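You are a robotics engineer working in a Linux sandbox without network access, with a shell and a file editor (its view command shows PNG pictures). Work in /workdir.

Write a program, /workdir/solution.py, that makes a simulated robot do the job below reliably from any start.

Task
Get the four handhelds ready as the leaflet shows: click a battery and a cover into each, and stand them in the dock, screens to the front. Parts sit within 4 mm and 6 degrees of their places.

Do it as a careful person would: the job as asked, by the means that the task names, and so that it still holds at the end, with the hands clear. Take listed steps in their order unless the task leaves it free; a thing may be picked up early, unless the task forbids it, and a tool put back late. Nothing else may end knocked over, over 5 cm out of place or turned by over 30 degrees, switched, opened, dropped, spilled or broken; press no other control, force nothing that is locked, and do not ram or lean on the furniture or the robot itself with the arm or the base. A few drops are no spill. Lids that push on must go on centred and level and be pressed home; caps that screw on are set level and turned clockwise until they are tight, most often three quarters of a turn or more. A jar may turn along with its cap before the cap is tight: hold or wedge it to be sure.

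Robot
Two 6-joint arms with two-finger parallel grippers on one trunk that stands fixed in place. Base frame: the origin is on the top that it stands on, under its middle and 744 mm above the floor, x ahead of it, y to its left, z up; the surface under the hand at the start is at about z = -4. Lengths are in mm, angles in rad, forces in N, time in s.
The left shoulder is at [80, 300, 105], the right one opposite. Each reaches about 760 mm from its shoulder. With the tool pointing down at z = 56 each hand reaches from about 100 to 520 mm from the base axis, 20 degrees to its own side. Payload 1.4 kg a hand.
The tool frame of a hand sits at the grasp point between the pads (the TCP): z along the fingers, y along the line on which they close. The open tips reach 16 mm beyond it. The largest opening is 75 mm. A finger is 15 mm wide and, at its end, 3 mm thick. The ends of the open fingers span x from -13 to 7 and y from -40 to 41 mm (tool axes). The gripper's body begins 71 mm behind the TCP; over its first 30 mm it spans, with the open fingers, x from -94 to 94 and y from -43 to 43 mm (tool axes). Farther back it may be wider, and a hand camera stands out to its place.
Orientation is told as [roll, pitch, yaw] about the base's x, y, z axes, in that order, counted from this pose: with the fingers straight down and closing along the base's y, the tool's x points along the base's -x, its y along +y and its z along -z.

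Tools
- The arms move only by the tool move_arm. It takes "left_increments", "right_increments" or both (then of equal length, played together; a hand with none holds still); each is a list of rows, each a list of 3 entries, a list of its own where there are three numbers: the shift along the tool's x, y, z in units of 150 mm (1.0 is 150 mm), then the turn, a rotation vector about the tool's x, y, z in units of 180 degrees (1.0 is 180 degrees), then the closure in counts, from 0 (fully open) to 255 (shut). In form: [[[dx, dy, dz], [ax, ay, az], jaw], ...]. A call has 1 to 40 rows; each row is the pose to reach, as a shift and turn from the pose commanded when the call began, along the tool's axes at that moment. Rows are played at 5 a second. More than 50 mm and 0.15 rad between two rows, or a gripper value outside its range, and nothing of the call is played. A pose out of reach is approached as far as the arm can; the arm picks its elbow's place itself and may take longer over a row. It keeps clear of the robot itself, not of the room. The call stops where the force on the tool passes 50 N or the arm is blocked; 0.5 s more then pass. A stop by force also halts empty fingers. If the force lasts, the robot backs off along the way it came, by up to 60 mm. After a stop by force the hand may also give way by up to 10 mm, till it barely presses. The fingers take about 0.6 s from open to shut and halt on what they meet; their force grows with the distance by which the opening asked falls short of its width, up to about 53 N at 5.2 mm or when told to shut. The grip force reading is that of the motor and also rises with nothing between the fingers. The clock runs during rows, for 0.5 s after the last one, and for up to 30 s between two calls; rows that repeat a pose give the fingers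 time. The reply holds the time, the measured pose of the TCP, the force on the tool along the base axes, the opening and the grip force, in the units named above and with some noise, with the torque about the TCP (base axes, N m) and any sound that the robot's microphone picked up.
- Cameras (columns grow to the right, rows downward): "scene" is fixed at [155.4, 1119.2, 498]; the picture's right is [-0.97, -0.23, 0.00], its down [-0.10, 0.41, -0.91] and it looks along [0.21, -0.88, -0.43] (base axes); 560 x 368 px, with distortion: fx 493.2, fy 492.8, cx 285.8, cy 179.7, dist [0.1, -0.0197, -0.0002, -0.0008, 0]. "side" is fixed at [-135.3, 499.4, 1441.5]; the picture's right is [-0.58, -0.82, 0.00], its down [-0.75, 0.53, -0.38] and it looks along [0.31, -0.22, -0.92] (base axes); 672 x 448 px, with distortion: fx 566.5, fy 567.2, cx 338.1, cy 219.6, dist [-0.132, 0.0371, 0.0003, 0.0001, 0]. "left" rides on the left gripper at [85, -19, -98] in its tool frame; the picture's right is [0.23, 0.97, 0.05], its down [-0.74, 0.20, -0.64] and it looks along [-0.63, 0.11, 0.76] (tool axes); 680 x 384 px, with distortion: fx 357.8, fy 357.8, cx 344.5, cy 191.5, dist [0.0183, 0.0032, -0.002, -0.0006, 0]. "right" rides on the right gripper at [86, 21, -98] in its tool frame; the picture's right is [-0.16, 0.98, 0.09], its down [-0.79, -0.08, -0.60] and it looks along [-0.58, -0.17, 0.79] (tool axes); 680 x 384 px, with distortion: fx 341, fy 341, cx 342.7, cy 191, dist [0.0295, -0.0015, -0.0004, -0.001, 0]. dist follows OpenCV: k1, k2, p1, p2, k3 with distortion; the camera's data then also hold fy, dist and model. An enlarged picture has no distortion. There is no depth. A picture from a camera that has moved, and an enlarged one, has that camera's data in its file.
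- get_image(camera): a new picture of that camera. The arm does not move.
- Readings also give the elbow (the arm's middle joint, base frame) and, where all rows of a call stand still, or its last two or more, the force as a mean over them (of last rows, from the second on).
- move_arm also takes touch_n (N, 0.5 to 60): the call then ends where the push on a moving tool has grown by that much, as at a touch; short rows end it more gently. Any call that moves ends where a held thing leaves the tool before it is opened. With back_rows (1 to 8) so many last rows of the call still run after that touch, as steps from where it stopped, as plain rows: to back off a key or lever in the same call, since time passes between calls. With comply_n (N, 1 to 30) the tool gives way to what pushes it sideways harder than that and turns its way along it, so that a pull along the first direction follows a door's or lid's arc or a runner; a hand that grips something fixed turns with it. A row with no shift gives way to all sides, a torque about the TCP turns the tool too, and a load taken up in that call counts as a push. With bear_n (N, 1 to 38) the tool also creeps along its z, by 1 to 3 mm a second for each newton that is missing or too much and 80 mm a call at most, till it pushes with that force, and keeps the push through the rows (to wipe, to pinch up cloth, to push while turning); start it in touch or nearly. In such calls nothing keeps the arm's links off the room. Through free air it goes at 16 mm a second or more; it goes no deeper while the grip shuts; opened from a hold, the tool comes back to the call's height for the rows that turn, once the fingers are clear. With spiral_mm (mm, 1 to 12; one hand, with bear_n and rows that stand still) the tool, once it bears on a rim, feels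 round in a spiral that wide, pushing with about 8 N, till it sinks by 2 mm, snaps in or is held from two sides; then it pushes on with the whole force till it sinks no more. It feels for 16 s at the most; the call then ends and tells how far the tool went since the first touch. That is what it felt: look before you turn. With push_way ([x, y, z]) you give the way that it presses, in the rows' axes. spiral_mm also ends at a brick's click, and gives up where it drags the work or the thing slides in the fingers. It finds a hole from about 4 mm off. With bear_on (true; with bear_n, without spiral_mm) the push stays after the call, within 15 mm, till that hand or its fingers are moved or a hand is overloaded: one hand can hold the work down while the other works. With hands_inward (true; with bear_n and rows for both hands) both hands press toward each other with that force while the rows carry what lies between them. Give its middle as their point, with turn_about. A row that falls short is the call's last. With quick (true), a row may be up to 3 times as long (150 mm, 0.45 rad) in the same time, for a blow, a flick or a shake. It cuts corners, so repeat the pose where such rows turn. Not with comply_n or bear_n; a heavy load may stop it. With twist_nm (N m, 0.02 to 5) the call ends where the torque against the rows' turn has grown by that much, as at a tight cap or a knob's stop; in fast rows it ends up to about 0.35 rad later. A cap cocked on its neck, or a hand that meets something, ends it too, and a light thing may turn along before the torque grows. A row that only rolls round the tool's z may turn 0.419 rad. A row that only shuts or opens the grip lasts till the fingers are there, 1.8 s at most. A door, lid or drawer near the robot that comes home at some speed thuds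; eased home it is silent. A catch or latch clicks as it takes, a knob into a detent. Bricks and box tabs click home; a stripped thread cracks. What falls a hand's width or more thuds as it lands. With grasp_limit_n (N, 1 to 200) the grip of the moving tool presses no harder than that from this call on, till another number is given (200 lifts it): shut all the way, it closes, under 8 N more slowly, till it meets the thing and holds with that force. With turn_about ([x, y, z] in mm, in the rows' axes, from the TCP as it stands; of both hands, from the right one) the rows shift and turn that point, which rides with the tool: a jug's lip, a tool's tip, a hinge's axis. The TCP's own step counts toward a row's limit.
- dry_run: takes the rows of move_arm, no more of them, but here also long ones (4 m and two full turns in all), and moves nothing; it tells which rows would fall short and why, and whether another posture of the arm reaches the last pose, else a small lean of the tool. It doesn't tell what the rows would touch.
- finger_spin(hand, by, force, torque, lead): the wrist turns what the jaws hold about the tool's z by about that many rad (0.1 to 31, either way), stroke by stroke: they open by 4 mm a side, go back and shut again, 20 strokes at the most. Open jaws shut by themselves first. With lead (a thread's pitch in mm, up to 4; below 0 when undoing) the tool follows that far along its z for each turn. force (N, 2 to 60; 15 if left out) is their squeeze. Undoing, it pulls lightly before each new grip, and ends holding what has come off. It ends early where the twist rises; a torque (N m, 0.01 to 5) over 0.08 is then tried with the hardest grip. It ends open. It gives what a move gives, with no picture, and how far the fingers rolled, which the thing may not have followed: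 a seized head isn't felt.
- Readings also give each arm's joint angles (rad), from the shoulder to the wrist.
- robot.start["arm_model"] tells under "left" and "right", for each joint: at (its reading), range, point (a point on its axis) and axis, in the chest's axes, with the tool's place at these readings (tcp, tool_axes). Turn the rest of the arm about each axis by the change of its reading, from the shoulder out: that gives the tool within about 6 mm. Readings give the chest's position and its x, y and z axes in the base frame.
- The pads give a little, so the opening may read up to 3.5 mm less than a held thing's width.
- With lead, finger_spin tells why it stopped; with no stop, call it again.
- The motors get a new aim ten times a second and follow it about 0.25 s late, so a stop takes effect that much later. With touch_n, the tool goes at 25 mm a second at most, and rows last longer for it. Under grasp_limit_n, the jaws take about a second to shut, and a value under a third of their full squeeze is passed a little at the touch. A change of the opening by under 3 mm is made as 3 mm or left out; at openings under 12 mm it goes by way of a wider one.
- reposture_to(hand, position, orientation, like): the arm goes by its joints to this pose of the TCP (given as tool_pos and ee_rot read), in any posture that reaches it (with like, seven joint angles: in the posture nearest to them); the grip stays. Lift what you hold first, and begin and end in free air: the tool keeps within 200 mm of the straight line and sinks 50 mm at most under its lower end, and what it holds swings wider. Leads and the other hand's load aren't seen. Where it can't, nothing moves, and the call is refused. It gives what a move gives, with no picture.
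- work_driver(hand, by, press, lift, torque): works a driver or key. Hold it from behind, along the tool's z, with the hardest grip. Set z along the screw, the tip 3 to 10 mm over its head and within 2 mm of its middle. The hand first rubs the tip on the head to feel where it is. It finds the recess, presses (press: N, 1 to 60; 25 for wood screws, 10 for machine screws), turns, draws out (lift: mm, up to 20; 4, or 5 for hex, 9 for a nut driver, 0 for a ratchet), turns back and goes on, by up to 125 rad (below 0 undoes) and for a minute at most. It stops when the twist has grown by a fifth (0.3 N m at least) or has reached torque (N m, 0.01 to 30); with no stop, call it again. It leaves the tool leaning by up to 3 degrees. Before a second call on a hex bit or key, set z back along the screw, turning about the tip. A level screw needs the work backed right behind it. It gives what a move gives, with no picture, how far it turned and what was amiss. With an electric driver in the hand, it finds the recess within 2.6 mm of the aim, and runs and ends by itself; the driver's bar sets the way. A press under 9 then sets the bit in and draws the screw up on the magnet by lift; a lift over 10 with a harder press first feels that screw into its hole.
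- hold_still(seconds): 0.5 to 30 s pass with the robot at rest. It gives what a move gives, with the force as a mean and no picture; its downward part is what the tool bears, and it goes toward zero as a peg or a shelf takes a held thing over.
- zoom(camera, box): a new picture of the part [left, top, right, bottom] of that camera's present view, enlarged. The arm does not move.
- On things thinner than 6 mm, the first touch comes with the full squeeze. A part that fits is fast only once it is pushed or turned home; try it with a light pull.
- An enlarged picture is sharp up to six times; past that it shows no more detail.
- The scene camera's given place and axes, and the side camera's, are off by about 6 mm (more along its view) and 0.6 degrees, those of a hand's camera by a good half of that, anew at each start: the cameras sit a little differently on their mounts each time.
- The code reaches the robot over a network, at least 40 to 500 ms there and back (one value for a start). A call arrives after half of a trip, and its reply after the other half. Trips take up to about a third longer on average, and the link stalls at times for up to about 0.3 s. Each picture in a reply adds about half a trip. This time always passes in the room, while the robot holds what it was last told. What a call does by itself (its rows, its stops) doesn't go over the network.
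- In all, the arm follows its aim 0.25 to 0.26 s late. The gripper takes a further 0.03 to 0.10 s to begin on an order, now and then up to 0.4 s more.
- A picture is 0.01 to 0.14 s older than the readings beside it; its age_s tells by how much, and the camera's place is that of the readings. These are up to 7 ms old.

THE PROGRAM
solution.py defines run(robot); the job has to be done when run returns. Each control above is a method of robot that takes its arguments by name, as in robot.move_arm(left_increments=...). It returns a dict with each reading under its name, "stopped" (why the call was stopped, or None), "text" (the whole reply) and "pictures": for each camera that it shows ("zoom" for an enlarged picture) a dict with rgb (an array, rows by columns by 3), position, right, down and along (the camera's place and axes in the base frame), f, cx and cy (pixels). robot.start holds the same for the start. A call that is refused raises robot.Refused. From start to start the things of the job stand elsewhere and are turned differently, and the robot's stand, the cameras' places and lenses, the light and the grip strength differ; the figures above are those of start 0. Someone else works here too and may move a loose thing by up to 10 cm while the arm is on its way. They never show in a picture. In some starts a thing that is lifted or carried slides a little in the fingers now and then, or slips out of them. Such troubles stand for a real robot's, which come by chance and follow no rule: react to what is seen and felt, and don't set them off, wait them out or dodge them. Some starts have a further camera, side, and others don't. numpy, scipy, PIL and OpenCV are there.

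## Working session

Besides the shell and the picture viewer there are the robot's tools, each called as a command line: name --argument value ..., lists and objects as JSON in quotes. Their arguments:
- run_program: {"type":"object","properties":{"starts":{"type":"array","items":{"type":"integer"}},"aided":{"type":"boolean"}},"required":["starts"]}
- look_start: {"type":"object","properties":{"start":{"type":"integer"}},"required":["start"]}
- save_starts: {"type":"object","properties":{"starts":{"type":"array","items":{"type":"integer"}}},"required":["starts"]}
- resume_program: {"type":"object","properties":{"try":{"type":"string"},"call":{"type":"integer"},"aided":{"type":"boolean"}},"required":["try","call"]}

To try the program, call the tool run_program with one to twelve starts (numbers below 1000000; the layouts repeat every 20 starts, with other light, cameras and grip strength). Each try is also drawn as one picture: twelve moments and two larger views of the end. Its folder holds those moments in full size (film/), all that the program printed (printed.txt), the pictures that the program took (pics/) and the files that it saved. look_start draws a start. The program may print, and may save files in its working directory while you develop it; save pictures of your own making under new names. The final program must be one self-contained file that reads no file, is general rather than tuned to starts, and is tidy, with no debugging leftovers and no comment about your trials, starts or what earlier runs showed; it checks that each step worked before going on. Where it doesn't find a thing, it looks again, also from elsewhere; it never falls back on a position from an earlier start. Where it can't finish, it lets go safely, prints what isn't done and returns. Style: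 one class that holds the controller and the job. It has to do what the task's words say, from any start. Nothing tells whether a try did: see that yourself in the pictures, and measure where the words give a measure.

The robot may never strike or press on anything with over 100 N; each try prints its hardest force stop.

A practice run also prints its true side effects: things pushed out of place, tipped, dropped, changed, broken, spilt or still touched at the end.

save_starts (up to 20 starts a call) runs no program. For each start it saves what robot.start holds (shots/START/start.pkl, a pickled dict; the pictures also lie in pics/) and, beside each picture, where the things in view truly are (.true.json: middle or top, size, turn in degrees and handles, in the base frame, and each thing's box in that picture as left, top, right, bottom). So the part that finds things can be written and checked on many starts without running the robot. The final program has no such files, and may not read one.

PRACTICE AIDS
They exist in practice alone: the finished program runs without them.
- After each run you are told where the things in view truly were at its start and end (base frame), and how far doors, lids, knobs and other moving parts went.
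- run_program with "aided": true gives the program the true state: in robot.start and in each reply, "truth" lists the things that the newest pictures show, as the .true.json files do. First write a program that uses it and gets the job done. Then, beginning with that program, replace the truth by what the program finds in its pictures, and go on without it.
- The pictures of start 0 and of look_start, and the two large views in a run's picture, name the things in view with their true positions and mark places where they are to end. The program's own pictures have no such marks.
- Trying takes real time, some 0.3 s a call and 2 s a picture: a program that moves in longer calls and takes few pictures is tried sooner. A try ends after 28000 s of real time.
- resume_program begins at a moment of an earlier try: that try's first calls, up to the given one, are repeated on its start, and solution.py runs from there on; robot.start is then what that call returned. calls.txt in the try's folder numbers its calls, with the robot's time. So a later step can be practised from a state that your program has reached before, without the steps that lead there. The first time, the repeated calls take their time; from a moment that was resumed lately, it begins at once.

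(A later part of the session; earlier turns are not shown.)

View /workdir/dev/m1.png

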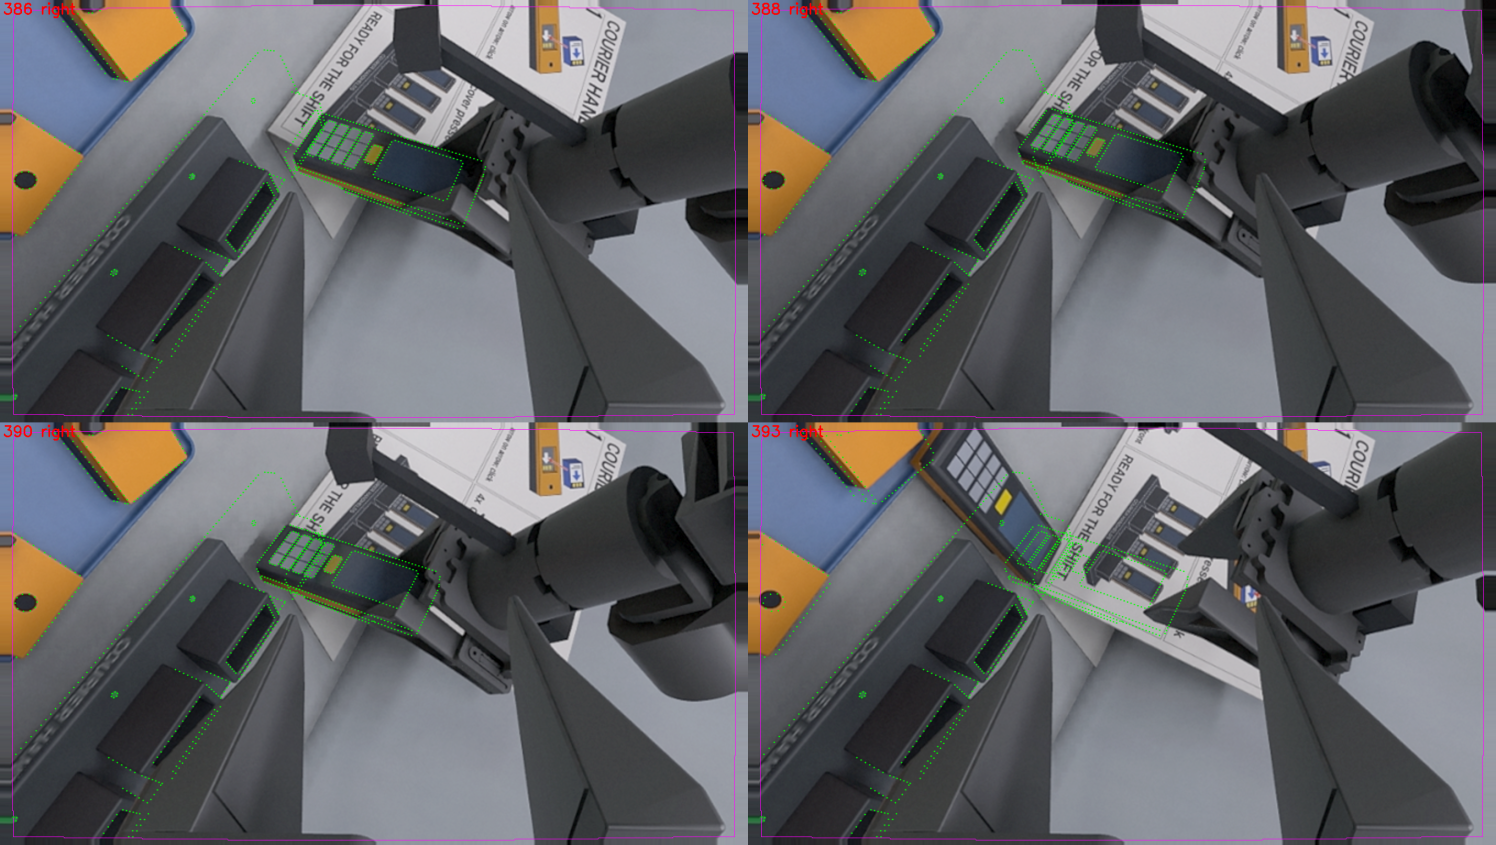

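```bash
cd /workdir && wc -l src/* && cat src/j2_look.py
```

```text
  102 src/a_geom.py
   73 src/b_arm.py
  126 src/c_shape.py
  192 src/d_models.py
  157 src/e_view.py
  149 src/j1_belief.py
  204 src/j2_look.py
  172 src/j3_move.py
  461 src/j4_handle.py
    4 src/z_run.py
 1640 total

    # ------------------------------------------------------------ looking

    def as_seen(self, view, pose):
        """A pose in the camera's axes, as far away as it would be for a thing of the model's size."""
        return scaled(inverse(self.where(view.hand.camera)) @ pose, 1 / self.scale)

    def in_room(self, view, pose):
        return self.where(view.hand.camera) @ scaled(pose, self.scale)

    def screens(self, view, things):
        """The boxes by which things hide others in a view."""
        back = inverse(self.where(view.hand.camera))
        return [(scaled(back @ frame, 1 / self.scale), half / self.scale) for frame, half in self.solids(things)]

    def photograph(self, hand):
        """A new view, with a fit of the hand's own fingers, and then without the robot's parts."""
        view = make_view(self.robot.get_image(camera=hand.name)["pictures"][hand.name])
        view.hand, view.reply = hand, self.reply
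        back = inverse(hand.camera.value)
        view.fingers = fit_shape(view, finger_shape(hand.opening, hand.camera.value[:3, 3]), back,
                                 spread((3, 3, 5), 0.2), FAR)
        for side, hull in itertools.product((1, -1), FINGER_HULLS):
            leave_out(view, apply(back, on_finger(hull, side, hand.opening)), 4)
        leave_out(view, apply(back, list(itertools.product((8, -90), (-62, 62), (-64, -100)))), 2)
        other, back = self.other(hand), inverse(self.where(hand.camera))
        balls, free = self.balls(other, other.q, other.opening), view.free.copy()
        for middle, radius in sorted(zip(apply(back, balls[:, :3]), balls[:, 3] + 4), key=lambda b: b[1] - b[0][2]):
            if middle[2] > max(radius + 6, 0.4 * np.linalg.norm(middle)):
                pixels = view.f * radius * np.linalg.norm(middle) / middle[2] ** 2
                cv2.circle(free, [int(p) for p in project(view, middle)], int(pixels), middle[2] - radius, -1)
        view.free = np.minimum(view.free, free)
        return view

    def absorb_fingers(self, view):
        """Learn from the fingers' outline how the camera sits on the hand."""
        camera, fit = view.hand.camera, view.fingers
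        if fit.score > 0.8:
            rows = np.zeros((3, len(self.cov)))
            rows[:, camera.slot] = -adjoint(camera.value)[:3]
            self.observe(rows, (camera.value @ fit.pose)[:3, 3], fit.noise[:3, :3] + 0.3 ** 2 * EYE, 25)

    def sight(self, view, thing):
        """How the pose of a thing in a view changes with each of the unknowns."""
        pose = self.where(thing)
        rows = adjoint(inverse(pose)) @ (self.motion(thing) - self.motion(view.hand.camera))
        rows[:3, self.size.slot] = inverse(self.as_seen(view, pose))[:3, 3:]
        rows[:3] /= self.scale
        return rows

    def absorb(self, view, thing, fit, sure):
        """Take in the fit of a thing; where a sure one doesn't agree with the belief, the thing has moved."""
        def agrees():
            miss = between(self.as_seen(view, self.where(thing)), fit.pose)
            return self.observe(self.sight(view, thing), miss, fit.noise + MODEL_NOISE, 35)

        if thing.fresh or not agrees():
            if not sure:
                return
            self.put(thing, self.in_room(view, fit.pose), thing.holder, spread(100, 30))
            agrees()
            if not thing.holder:
                self.settle(thing)
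        thing.fresh, thing.sightings = False, thing.sightings + 1
        view.found.append(thing)
        view.points = np.concatenate([view.points, fit.points])

    def convincing(self, view, kind, fit):
        """Whether a fit proves a thing at a new place: it is good and sharp, hides no edges that have been
        found, and has the thing rest on the table or on other things."""
        if fit.score < kind.scores[1] or fit.support < kind.support or (np.diag(fit.noise) > spread(2.5, 2.5) ** 2).any():
            return False
        if hidden(np.zeros(3), view.points, [(fit.pose @ frame, half) for frame, half in kind.shape.blocks], -2).sum() > 10:
            return False
        pose, leeway = self.in_room(view, fit.pose), 8 if self.calibrated else 35
        body = np.concatenate([apply(self.on(pose, frame), LATTICE * half * self.scale) for frame, half in kind.solids])
        height = body[:, 2].min() - self.floor.value[0] + 2
        borne = any(distances(body, frame, half).min() < 5 for frame, half in self.solids(
            thing for thing in self.things if thing.kind is not kind or thing in view.found))
        if kind is DOCK:
            return abs(height) < leeway and lean(pose) < leeway / 3
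        return -leeway < height and (height < leeway or borne) and not inside(pose[:3, 3], self.solids(self.of_kind(DOCK), 2))

    def refit(self, view, thing):
        """Fit a known thing near its place, and farther off where that isn't good. Things mostly slide along
        the pads or the top that bears them, and are taken to have moved in other ways only on good evidence."""
        shape, guess = thing.kind.shape, self.as_seen(view, self.where(thing))
        screens = self.screens(view, [other for other in self.things if other not in [thing, *view.missed]])
        rows, normal, free = self.sight(view, thing), np.abs(thing.value[1 if thing.holder else 2, :3]), spread(8, 4)
        likely = np.clip(2 * np.sqrt(np.diag(rows @ self.cov @ rows.T)), spread(4.5 - 4 * normal, 0.8 + 3 * normal), free)
        best = fit_shape(view, shape, guess, likely, CLOSE if thing.holder is view.hand else NEAR, screens)
        if thing.holder is view.hand:
            guess = self.as_seen(view, self.tool(view.hand) @ squared(thing.value))
        for doubt, margin in ((likely, 1.1), (free, 1.2 if thing.fresh else 1.9)):
            if best.score * margin < 1:
                fit = fit_shape(view, shape, guess, doubt, FAR, screens)
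                if fit.score > thing.kind.scores[0] - 0.1 and merit(fit) > margin * merit(best):
                    best = fit
        return best

    def track(self, view):
        """Measure the known things in a view, from the top down, and list those that should show but don't."""
        view.found, view.missed, view.points = [], [], np.zeros((0, 3))
        for thing in sorted(self.things, key=lambda thing: -self.where(thing)[2, 3]):
            kind = thing.kind
            if shows(view, apply(self.as_seen(view, self.where(thing)), kind.shape.point)).mean() < 0.15:
                continue
            fit = self.refit(view, thing)
            score = 0 if explained(view, fit) else (fit.support - 5) / fit.amount
            if score > kind.scores[0] - 0.1:
                loose = thing.holder or thing.fresh
                self.absorb(view, thing, fit, score > kind.scores[0] if loose else self.convincing(view, kind, fit))
            elif score < kind.scores[0] - 0.2 and fit.amount > kind.support and not thing.holder:
                view.missed.append(thing)
        return view

    def look(self, hand):
        return self.track(self.photograph(hand))

    def scan(self, view):
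        """Search a view for things that are new or not where they were."""
        for thing in view.missed:
            self.miss(thing)
        for thing in self.lost:
            self.examine(view, [(thing.kind, self.as_seen(view, thing.value))])
        sought = [DOCK, *(stage.part for stage in self.stages)]
        sought += [self.stages[0].before, self.stages[0].after] if self.stages else [CLOSED]
        for pattern, heights, count, options in SEARCHES[any(thing.kind is DOCK for thing in view.found):]:
            options = [(kind, pose) for kind, pose in options if kind in sought]
            for height in heights if options else ():
                plane = shift(*self.tool(view.hand)[:2, 3], self.floor.value[0] + height * self.scale)
                for spot in candidates(view, pattern, self.as_seen(view, plane), count):
                    self.examine(view, [(kind, spot @ pose) for kind, pose in options])
        for pocket in () if self.stages else self.pockets():
            self.examine(view, [(CLOSED, self.as_seen(view, pocket))])

    def examine(self, view, guesses):
        """Believe in the best of some guesses if it convinces, and no longer in the things whose place it takes."""
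        screens = self.screens(view, [thing for thing in self.things if thing.holder or thing in view.found])
        kind, fit = max(((kind, fit_shape(view, kind.shape, guess, spread(12, (4, 4, 8)), WIDE, screens))
                         for kind, guess in guesses), key=lambda option: merit(option[1]))
        if 0.45 < fit.score < 0.9:
            fit = max(fit, fit_shape(view, kind.shape, fit.pose, spread(10, 10), FAR, screens), key=merit)
        if not explained(view, fit) and self.convincing(view, kind, fit):
            thing = self.new_thing(kind, self.in_room(view, fit.pose))
            for old in self.things:
                if not old.holder and old not in view.found and (
                        old.kind is DOCK if kind is DOCK else inside(old.value[:3, 3], self.solids([thing], 3))):
                    self.forget(old)
            self.things.append(thing)
            self.absorb(view, thing, fit, True)

    def forget(self, thing):
        self.things = [other for other in self.things if other is not thing]

    def miss(self, thing):
        """Count a thing as lost. The arms keep clear of its last place until all things are found again."""
        self.last_seen = self.where(thing)[:3, 3]
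        self.forget(thing)
        if not thing.holder:
            self.lost.append(thing)

    def survey(self):
        """Look over the table with both hands. A first pass through the pictures learns the arms' errors,
        and a second one, which starts from these, the things' places."""
        count, prior, views = len(self.unknowns), self.cov.copy(), []
        for hand, posture in itertools.product(self.hands, SURVEY):
            with contextlib.suppress(RuntimeError):
                self.travel(hand, self.posed(hand, posture))
            views.append(self.photograph(hand))
        for self.calibrated in (False, True):
            self.unknowns, self.cov, self.things, self.lost = self.unknowns[:count], prior.copy(), [], []
            for view in views:
                self.note(view.reply)
                self.absorb_fingers(view)
                self.scan(self.track(view))
        for view in views:
            self.note(view.reply)
            self.chart(view)
        for kinds in (HANDHELDS, [BATTERY], [COVER]):
            for thing in sorted(self.of_kind(*kinds), key=lambda thing: -thing.sightings)[4:]:
                self.forget(thing)
        anchor = sum(np.eye(len(self.cov))[hand.base.slot] for hand in self.hands)[[0, 1, 2, 5]]
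        self.observe(anchor, np.zeros(4), 0.0)  # no picture tells where the whole scene is, so keep it from drifting
        self.last_seen = None
        self.fences = [self.outline((*HANDHELDS, BATTERY, COVER), 420), self.outline((*HANDHELDS, COVER, DOCK), 200)]

    def outline(self, kinds, width):
        """The half planes that bound the table between the robot and some kinds of things."""
        corners = [apply(frame, LATTICE * half)[:, :2] for frame, half in self.solids(self.of_kind(*kinds))]
        return ConvexHull(np.concatenate(corners + [rectangle(-100, 200, -420, width)])).equations

    def chart(self, view):
        """Note how plain the table looks between the arms: things can be set down where it shows no edges."""
        plane = self.as_seen(view, shift(*CHART_MIDDLE, self.floor.value[0] - 4))
        colour, seen = laid_on(view, plane, np.divide(CHART_HALF, self.scale), CHART_CELL / self.scale)
        steps = ndimage.morphological_gradient(cv2.blur(colour, (2, 2)), (3, 3, 1)).max(2)
        self.roughness = np.minimum(self.roughness, np.where(ndimage.binary_erosion(seen), steps, 60))

    def rough(self, pose, half):
        """The strongest edge that the table shows under a thing."""
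        points = apply(pose, FOOTPRINT * (half * self.scale + 10))[:, :2]
        cells = (points - CHART_MIDDLE)[:, ::-1] / CHART_CELL + np.array(self.roughness.shape) // 2
        return np.sort(ndimage.map_coordinates(self.roughness, cells.T, order=0, cval=60))[-5:].mean()
```

```bash
cd /workdir && cat src/d_models.py src/e_view.py
```

```text
# ---------------------------------------------------------------- the things, at their largest size
# x runs across a thing, y the way its arrow points, z out of its back; the dock's y is its rear.

ORIGIN = np.eye(4)
BATTERY_SEAT = shift(z=11.0)
COVER_SEAT = shift(z=16.5)
MOUTHS = [shift(85 * k, 1.3, 58.6) @ turn(x=-10) for k in (-1.5, -0.5, 0.5, 1.5)]
STANDING = shift(z=43) @ turn(z=180) @ turn(x=90)  # a handheld in a pocket, from the pocket's mouth
FACE_UP = turn(y=180)
FACES = (ORIGIN, FACE_UP)
SCREEN, BUTTON = rectangle(-20.25, 20.25, -3.4, 58.2), rectangle(-9.55, 9.55, -16.8, -7.3)


def make_kind(name, step, edges, solids, support, scores=(0.7, 0.8), blocks=None):
    """A kind of thing: its shape, the boxes that it fills, the support that a first sight of it needs,
    and the scores that a later and a first sight need."""
    solids = [(frame, np.array(half, float)) for frame, half in solids]
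    return SimpleNamespace(name=name, shape=make_shape(step, edges, blocks or solids), solids=solids,
                           half=solids[0][1], support=support, scores=scores)


def battery_edges(frame, bottom):
    top = frame @ shift(z=7.1)
    edges = box(frame, (18.5, 27.5, 7), BLUE, 1.0, bottom=bottom)
    edges += printed(top, rectangle(-16.6, 16.6, -25.5, 15.25), GOLD)
    edges += printed(top, rectangle(-16.6, 16.6, 15.25, 25.3), -BLUE, 0.3, (1, 2, 3))
    edges += printed(top, arrow(-10.25, -0.1, 12.25, 3.9, 11.6), -GOLD)
    edges += printed(top, rectangle(-13, 7, -20.9, -18.8), -LIGHT, 0.5, (0, 2))
    edges += printed(top, rectangle(-13, 13, -16.25, -14.15), -LIGHT, 0.5, (0, 2))
    for x in (-8.6, 0, 8.6):
        edges += printed(top, rectangle(x - 3.4, x + 3.4, 16.75, 24.6), GOLD)
    return edges


def cover_edges(frame):
    return (box(frame, (24, 34, 5.45), SLATE, 1.15, bottom=0.4)
            + box(frame, (24, 34, 5.2), LIGHT, 1.15, top=0, upright=0, bottom=0, crease=1))


def handheld_edges():
    edges = box(shift(z=6.45), (27, 75, 4.55), ORANGE, 1.1, bottom=0, upright=0.5, crease=0.2)
    edges += printed(shift(z=11.3), disc(0, 58.2, 5), -ORANGE)
    for yaw, a, b in ((0, 26, 75), (90, 74, 27), (180, 26, 75), (270, 74, 27)):
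        edges += printed(turn(z=yaw) @ shift(y=-b) @ turn(x=90), rectangle(-a, a, 1.9, 11), ORANGE, 0.5, (0,))
    return edges


def front_edges():
    face = FACE_UP @ shift(z=11.2)
    edges = box(FACE_UP @ shift(z=4.55), (27, 75, 6.45), SLATE, 2.0, top=0.5, upright=0.5, bottom=0)
    edges += printed(face, SCREEN, BLUE + 0.5 * LIGHT, 0.7) + printed(face, BUTTON, GOLD, 2.0)
    for top in (-20.5, -32.3, -44.1, -55.9):
        edges += printed(face, rectangle(-20, 20, top - 9.4, top), LIGHT, 0.6)
    return edges


def rim_edges(frame, a, b, tint, rounding, weight, crease):
    """The rim of a hollow with the half sizes a and b."""
    sides = [(frame @ turn(z=yaw), *half) for yaw, half in zip((0, 90, 180, 270), [(a, b), (b, a)] * 2)]
    return [edge(apply(side, (-c, -d, 0)), apply(side, (c, -d, 0)), side[:3, 2], side[:3, 1], tint, rounding,
                 weight, crease) for side, c, d in sides]


def bay_edges():
    edges = rim_edges(shift(z=11), 18.8, 28.1, ORANGE, 1.1, 1.0, 0.2)
    edges += printed(shift(z=4.3), arrow(-10.9, -0.3, 13.15, 4.5, 12.9), LIGHT)
    for x in (-9.3, 0, 9.3):
        edges += printed(shift(z=4.3), rectangle(x - 3.7, x + 3.7, 17.7, 26.05), GOLD)
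    return edges


def make_dock():
    edges, blocks = box(shift(z=11), (180, 50, 11), -LIGHT, 2.5, bottom=0.5), [(shift(z=11), (179, 49, 10.5))]
    for mouth in MOUTHS:
        edges += box(mouth @ shift(z=-17), (35, 18, 17), -LIGHT, 2.3, bottom=0)
        edges += rim_edges(mouth, 28.2, 12.2, LIGHT, 1.5, 0.7, 0.4)
        edges += printed(shift(z=22.9), disc(mouth[0, 3], -38.4, 2.35, 6), GREEN, 3)
        for side in (1, -1):
            blocks += [(mouth @ shift(0, 15 * side, -22), (35, 2.5, 21.5)),
                       (mouth @ shift(32 * side, 0, -22), (2.5, 18, 21.5))]
    solids = [(shift(z=11), (180, 50, 11))] + [(mouth @ shift(z=-20), (35, 18, 20)) for mouth in MOUTHS]
    return make_kind("dock", 4.0, edges, solids, 90, (0.52, 0.67), blocks)


BODY = (ORIGIN, (27, 75, 11))
BATTERY = make_kind("battery", 2.5, battery_edges(ORIGIN, 0.3), [(ORIGIN, (18.5, 27.5, 7))], 45)
COVER = make_kind("cover", 2.5, cover_edges(ORIGIN), [(ORIGIN, (24, 34, 5.5))], 28, (0.72, 0.86))
EMPTY = make_kind("handheld without battery", 3.0, handheld_edges() + bay_edges(), [BODY], 55, (0.7, 0.8),
                  [(shift(z=-4), (27, 75, 7))] + [(shift(k * 23.15, 0, 7), (3.85, 75, 4)) for k in (1, -1)]
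                  + [(shift(0, k * 51.65, 7), (27, 23.35, 4)) for k in (1, -1)])
LOADED = make_kind("handheld with battery", 3.0, handheld_edges() + battery_edges(BATTERY_SEAT, 0),
                   [BODY, (BATTERY_SEAT, BATTERY.half)], 55)
CLOSED = make_kind("handheld with cover", 3.0, handheld_edges() + front_edges() + cover_edges(COVER_SEAT),
                   [BODY, (COVER_SEAT, COVER.half)], 55)
DOCK = make_dock()
HANDHELDS = (EMPTY, LOADED, CLOSED)

# What to search a picture for: a pattern, its height over the floor, and what it may turn out to be.
SEARCHES = [
    (make_pattern(-LIGHT, 6, range(-135, -44, 3),
                  [(rectangle(-200, 200, -70, 80), 0), (rectangle(-180, 180, -58, 55), 1)]),
     (14,), 1, [(DOCK, shift(x, y, -18)) for x in range(-60, 61, 15) for y in (-10, 10)]),
    (make_pattern(ORANGE, 3, range(0, 180, 6),
                  [(rectangle(-35, 35, -85, 85), 0), (rectangle(-27, 27, -75, 75), 1),
                   (rectangle(-20, 20, -29, 29), 0)]),
     (22,), 5, [(kind, lying(0, 0, -11, yaw)) for kind in HANDHELDS for yaw in (0, 180)]),
    (make_pattern(GOLD, 2, range(0, 360, 12),
                  [(rectangle(-23, 23, -32, 32), 0), (rectangle(-17, 17, -26, 15), 1),
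                   (arrow(-10.5, 0, 12.5, 4, 12), 0.1), (rectangle(-12.5, 12.5, 17, 25), 0.6),
                   (rectangle(-13, 11, -21, -14.5), 0.5)]),
     (14, 38), 6, [(BATTERY, shift(z=-7))]),
    (make_pattern(-LIGHT, 3, range(0, 180, 10), [(rectangle(-35, 35, -45, 45), 0), (rectangle(-26, 26, -36, 36), 1)]),
     (5.5, 30), 8, [(COVER, ORIGIN)]),
]


# ---------------------------------------------------------------- the hand (y from a finger's pad outward)

FINGER = [(-40, 1.25, -22.5), (-8.1, -0.15, 14.7), (3.65, 0.2, 16.45), (4.5, 2.8, 16.6), (4.7, 7.6, -11.3),
          (4.85, 16.85, -33.7)]
FINGER_HULLS = (FINGER[:5] + [(5, 0, -22)],
                [FINGER[0], FINGER[4], (5, 0, -11), (5, 24, -44), (5, 28, -56), (5, 28, -75), (5, 0, -75),
                 (-90, 1, -58), (-90, 1, -75)])
FINGER_BALLS = np.array([(-6.5, 1.5, 13.4, 1.5), (3, 1.5, 15, 1.5)] + [
    (x, radius, z, radius) for z, radius, back, count in (
        (7, 2.2, -12, 2), (0, 2.8, -18, 3), (-12, 4, -27, 3), (-25, 6.5, -36, 3), (-40, 10, -47, 3),
        (-60, 13.5, -80, 4)) for x in np.linspace(back, 5 - radius, count)])
PALM_BALLS = [(x, y, -85, 18) for x in (-80, -44, -8) for y in (-29, 0, 29)] + [
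    (-44, 0, -120, 34), (-44, 0, -150, 36), (-44, 0, -185, 38), (5, 0, -125, 16), (30, 0, -122, 16), (55, 0, -118, 16)]
LINKS = np.r_[np.linspace(*np.eye(6)[[3, 2]], 6), np.linspace(*np.eye(6)[[2, 1]], 6)[1:4]]  # shares of the joints' places
LATTICE = np.array(list(itertools.product((-1, 0, 1), (-1, -0.5, 0, 0.5, 1), (-1, 1))))
FIXTURES = [(shift(z=15), (58, 58, 20)), (shift(z=30), (42, 42, 30)), (shift(z=55), (32, 32, 60)),
            (shift(-65, 0, 350), (85, 22, 250))] + [
    solid for y in (300, -300) for solid in ((shift(67, y, 70), (48, 45, 75)), (shift(60, y, 0), (52, 102, 10)))]


def on_finger(points, side, opening):
    """Points of a finger in the tool's axes."""
    points = np.array(points, float)
    points[:, 1] = side * (points[:, 1] + opening / 2)
    return points


def finger_shape(opening, eye):
    """The outline of both fingers as the hand's camera sees it."""
    edges = []
    for side in (1, -1):
        corners = on_finger(FINGER[0 if opening / 2 - side * eye[1] > 6 else 2:], side, opening)[::-side]
        edges += [edge(a, b, (0.66, 0, -0.75), np.zeros(3), -LIGHT, weight=3 if np.linalg.norm(a - b) < 5 else 1)
                  for a, b in zip(corners, corners[1:])]
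    return make_shape(1.0, edges)


# ---------------------------------------------------------------- grasps

def make_grasp(kind, frame, tilt, price, reach=(4, 0, 16.5)):
    """A grasp that brings the tool's point `reach` to the origin of a frame on a thing. The fingers
    come down the frame's z and close along its y; `tilt` leans the hand towards its camera."""
    return SimpleNamespace(frame=frame, hold=turn(y=-tilt) @ DOWN @ shift(*np.negative(reach)), price=price,
                           width=2 * np.abs(frame[:3, 1]) @ kind.half)


def squared(held):
    """The nearest pose in the tool's axes in which a thing sits square and centred between the pads."""
    across = held[:3, :3] @ np.rint(held[1, :3])
    held = nudge((0, 0, 0, *np.cross(across, EYE[1]))) @ held
    return shift(y=-held[1, 3]) @ held


BATTERY.grasps, COVER.grasps = (
    [make_grasp(kind, face @ lying(0, 0, -3, yaw) @ shift(-5), tilt, price + (yaw % 180 == 0) * across)
     for face in FACES for yaw in (0, 90, 180, 270) for tilt, price in ((0, 0), (-10, 1), (10, 1), (20, 4))]
    for kind, across in ((BATTERY, 0.5), (COVER, 1.5)))
CLOSED.grasps = [make_grasp(CLOSED, lying(0, y, -4.5, yaw) @ shift(-5), tilt, abs(tilt) / 15 + abs(y) / 15)
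                 for yaw in (90, 270) for y in (0, -18, -36) for tilt in (0, -12, 15, 30)]
CLOSED.grasps += [make_grasp(CLOSED, FACE_UP @ lying(0, y, 1, 90), tilt, price + abs(y - 36) / 10, (-2, 0, 5))
                  for y in (48, 36) for tilt, price in ((-35, 0), (-20, 1.5), (-45, 0.5))]
PRESSES = {kind.name: [make_grasp(kind, lying(0, 0, kind.half[2], yaw), tilt, tilt / 10)
                       for yaw in (0, 90, 180, 270) for tilt in (0, 12)] for kind in (BATTERY, COVER)}

STAGES = (SimpleNamespace(part=BATTERY, before=EMPTY, after=LOADED, seat=BATTERY_SEAT, yaws=(0,)),
          SimpleNamespace(part=COVER, before=LOADED, after=CLOSED, seat=COVER_SEAT, yaws=(0, 180)))
ON_SEAT = (2.5, 11, 6)  # the misfit up to which a part can be pressed home


def least(table):
    """The index of a table's least effort."""
    if not np.isfinite(table).any():
        raise RuntimeError("neither hand reaches")
    return np.unravel_index(table.argmin(), table.shape)


# ---------------------------------------------------------------- pictures (poses in the camera's axes)

EDGE_NOISE = 0.7  # pixels
CLOSE, NEAR, WIDE, FAR = (2, 2), (4, 2, 2), (16, 8, 3, 2, 2), (24, 16, 8, 3, 2, 2)  # the reaches of a fit's rounds
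SWARM = np.random.default_rng(0).normal(size=(100, 6)) * (np.arange(100) * 0.382 % 1)[:, None]


def camera_pose(picture):
    pose = shift(*picture["position"])
    axes = np.array([picture["right"], picture["down"], picture["along"]]).T
    pose[:3, :3] = Rotation.from_matrix(axes).as_matrix()
    return pose


def make_view(picture):
    """A picture without its distortion, and for each pixel the depth up to which nothing hides things."""
    f, centre = picture["f"], np.array([picture["cx"], picture["cy"]])
    rgb = picture["rgb"].astype(np.float32)
    free = np.full(rgb.shape[:2], 2000, np.float32)
    if picture.get("dist") is not None:
        lens, ideal = (np.array([[f, 0, centre[0]], [0, fy, centre[1]], [0, 0, 1]]) for fy in (picture["fy"], f))
        maps = cv2.initUndistortRectifyMap(lens, np.array(picture["dist"], float), None, ideal,
                                           free.shape[::-1], cv2.CV_32FC1)
        rgb = cv2.remap(rgb, *maps, cv2.INTER_CUBIC, borderMode=cv2.BORDER_REPLICATE)
        free = cv2.remap(free, *maps, cv2.INTER_NEAREST)
    smooth = cv2.GaussianBlur(rgb, (0, 0), 0.7)
    colour = np.dstack([rgb, 100 * np.ptp(smooth, axis=2) / (np.abs(smooth).max(2) + 25)])
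    return SimpleNamespace(f=f, centre=centre, colour=colour, free=cv2.erode(free, np.ones((5, 5)), borderValue=0))


def project(view, points):
    return view.centre + view.f * points[..., :2] / np.maximum(points[..., 2:], 1.0)


def shows(view, points):
    """Which points fall on a free part of the picture."""
    u, v = np.rint(project(view, points)).astype(int).T
    height, width = view.free.shape
    ok = (points[:, 2] > 20) & (u >= 0) & (u < width) & (v >= 0) & (v < height)
    ok[ok] = view.free[v[ok], u[ok]] > points[ok, 2]
    return ok


def leave_out(view, points, margin):
    """Leave out the part of the picture that a convex body covers."""
    points = points[points[:, 2] > 10]
    if len(points) > 2:
        hull = cv2.convexHull(np.rint(project(view, points)).astype(np.int32))
        cv2.fillConvexPoly(view.free, hull, 0)
        cv2.polylines(view.free, [hull], True, 0, 2 * margin)


def laid_on(view, plane, half, cell):
    """The picture laid onto a plane (rows along its y), and which cells of it are in view."""
    x, y = np.meshgrid(*(np.arange(-int(h / cell), int(h / cell) + 1) * cell for h in half))
    points = apply(plane, np.c_[x.ravel(), y.ravel(), np.zeros(x.size)])
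    steep = np.abs(points @ plane[:3, 2]) > 0.33 * np.linalg.norm(points, axis=1)
    pixels = project(view, points).reshape(*x.shape, 2).astype(np.float32)
    smooth = cv2.GaussianBlur(view.colour, (0, 0), 0.5 * cell)
    return cv2.remap(smooth, pixels, None, cv2.INTER_LINEAR), (shows(view, points) & steep).reshape(x.shape)


def candidates(view, pattern, plane, count):
    """The likeliest poses of a pattern on a plane, by masked correlation over all its turns."""
    cell, grid = pattern.cell, (pattern.size, pattern.size)
    colour, seen = laid_on(view, plane, (335, 335), cell)
    value, middle = colour @ pattern.tint * seen, len(seen) // 2 - pattern.half
    picture = fft.rfft2(np.array([seen, value, value * value], np.float32), grid)[[0, 0, 0, 1, 2, 1]]
    best, yaws = np.zeros(grid, np.float32), np.zeros(grid)
    for yaw, spectra in zip(pattern.yaws, pattern.spectra):
        n, t, tt, v, vv, tv = fft.irfft2(picture * spectra[[0, 1, 2, 0, 0, 1]], grid)
        n = np.maximum(n, 1)
        energy = np.maximum(tt - t * t / n, 0.02 * n) * np.maximum(vv - v * v / n, 60 * n)
        score = (tv - t * v / n) / np.sqrt(energy) * np.clip(2 * n / spectra[0, 0, 0].real - 0.5, 0, 1)
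        yaws[score > best] = yaw
        best = np.maximum(best, score)
    found = []
    while len(found) < count and best.max() > 0.45:
        row, column = (int(i) for i in np.unravel_index(best.argmax(), grid))
        found.append(plane @ lying((column - middle) * cell, (row - middle) * cell, 0, yaws[row, column]))
        cv2.circle(best, (column, row), int(30 / cell), 0, -1)
    return found


def edges_in(view, shape, pose, blocks=()):
    """The shape's edge points in view: index, place, pixel, normal to the inside and weight."""
    index, point, inward, weight = facing(shape, inverse(pose)[:3, 3])
    point = apply(pose, point)
    ok = shows(view, point)
    if ok.any():
        ok &= ~hidden(np.zeros(3), point, blocks, 1.0)
    index, point, inward, weight = index[ok], point[ok], inward[ok], weight[ok]
    pixel = project(view, point)
    along = project(view, point + 0.1 * shape.along[index] @ pose[:3, :3].T) - pixel
    normal = along[:, ::-1] * (1, -1) / (np.linalg.norm(along, axis=1)[:, None] + 1e-12)
    inward = project(view, point + 0.1 * inward @ pose[:3, :3].T) - pixel
    normal *= np.sign((normal * inward).sum(1))[:, None]
    spacing = np.linalg.norm(along, axis=1) * 10 * shape.step
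    return index, point, pixel, normal, weight * np.minimum(1, spacing / 5)


def match_edges(view, tint, pixel, normal, reach):
    """For each edge point, how far along its normal the picture has its strongest such edges, and how strong."""
    steps = np.arange(-2 * reach - 4, 2 * reach + 5) / 2
    line = pixel[:, None] + steps[:, None] * normal[:, None]
    side = 1.2 * normal[:, None, ::-1] * (1, -1)
    colour = sum(cv2.remap(view.colour, (line + k * side).astype(np.float32), None, cv2.INTER_LINEAR,
                           borderMode=cv2.BORDER_REPLICATE) for k in (-1, 0, 1)) / 3
    slope = ndimage.correlate1d(np.einsum("ijk,ik->ij", colour, tint), [-0.3, -0.45, 0, 0.45, 0.3], axis=1)
    before, here, after = slope[:, 2:-4], slope[:, 3:-3], slope[:, 4:-2]
    strength = np.maximum(here, 0) * (here >= before) * (here > after)
    offset = steps[3:-3] + np.clip(0.25 * (before - after) / np.minimum(before - 2 * here + after, -1e-6), -0.25, 0.25)
    best = np.arange(len(pixel)), np.argsort(-strength, axis=1)[:, :2 + reach // 5].T
    return offset[best], strength[best]


def fit_shape(view, shape, guess, doubt, reaches, blocks=()):
    """Fit a shape to the picture's edges, from a guess that is good to the spread `doubt`. Each round
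    lets a swarm of starts settle on the edges within its reach (pixels), and goes on from the best.

    Gives the pose, its covariance, the amount of edges in view, the amount found (support),
    their ratio (score) and the points found."""
    pose, prior = guess, np.diag(1 / doubt ** 2)
    for reach in reaches:
        index, point, pixel, normal, weight = edges_in(view, shape, pose, blocks)
        if len(index) < 12:
            return SimpleNamespace(pose=guess, amount=0.0, support=0.0, score=0.0)
        offset, strength = match_edges(view, shape.tint[index], pixel, normal, reach)
        trust = np.clip((strength - 1.5) / 4, 0, 1)
        worth = trust * (strength + 10) / (strength + 14)
        pull = view.f / point[:, 2:] * np.c_[normal, -(normal * point[:, :2] / point[:, 2:]).sum(1)]
        rows = np.c_[pull @ pose[:3, :3], np.cross(point - pose[:3, 3], pull) @ pose[:3, :3]]
        back, steps = between(pose, guess), SWARM[:1 if reach < 3 else 4 * reach] * doubt
        steps *= min(1.0, 1.3 * reach / np.linalg.norm(rows * doubt, axis=1).mean())
        for width in np.geomspace(max(1.0, 0.3 * reach), 0.7, 3 + min(reach // 2, 4)):
            miss = offset - (steps @ rows.T)[:, None]
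            share = worth / (1 + (miss / width) ** 2) ** 2
            share *= weight / np.maximum(share.sum(1, keepdims=True), 1) / EDGE_NOISE ** 2
            information = rows.T @ (share.sum(1)[:, :, None] * rows) + prior
            steps = np.linalg.solve(information, ((share * offset).sum(1) @ rows + prior @ back)[:, :, None])[:, :, 0]
        miss = offset - (steps @ rows.T)[:, None]
        best = ((worth * np.exp(-miss ** 2)).max(1) @ weight - 0.5 * (((steps - back) / doubt) ** 2).sum(1)).argmax()
        pose = pose @ nudge(steps[best])
    support = weight * (trust * (np.abs(miss[best]) < 1) * (strength > 0.6 * strength[0])).max(0)
    return SimpleNamespace(pose=pose, noise=np.linalg.inv(information[best]), amount=weight.sum(), support=support.sum(),
                           score=support.sum() / weight.sum(), points=point[support > 0.9 * weight])


def merit(fit):
    return fit.score * fit.support ** 0.3


def explained(view, fit):
    """Whether a fit has found little but the edges of the things that have been found before."""
    return fit.support < 5 or (cdist(project(view, fit.points), project(view, view.points)) < 4).any(1).sum() >= 0.6 * len(fit.points)
```

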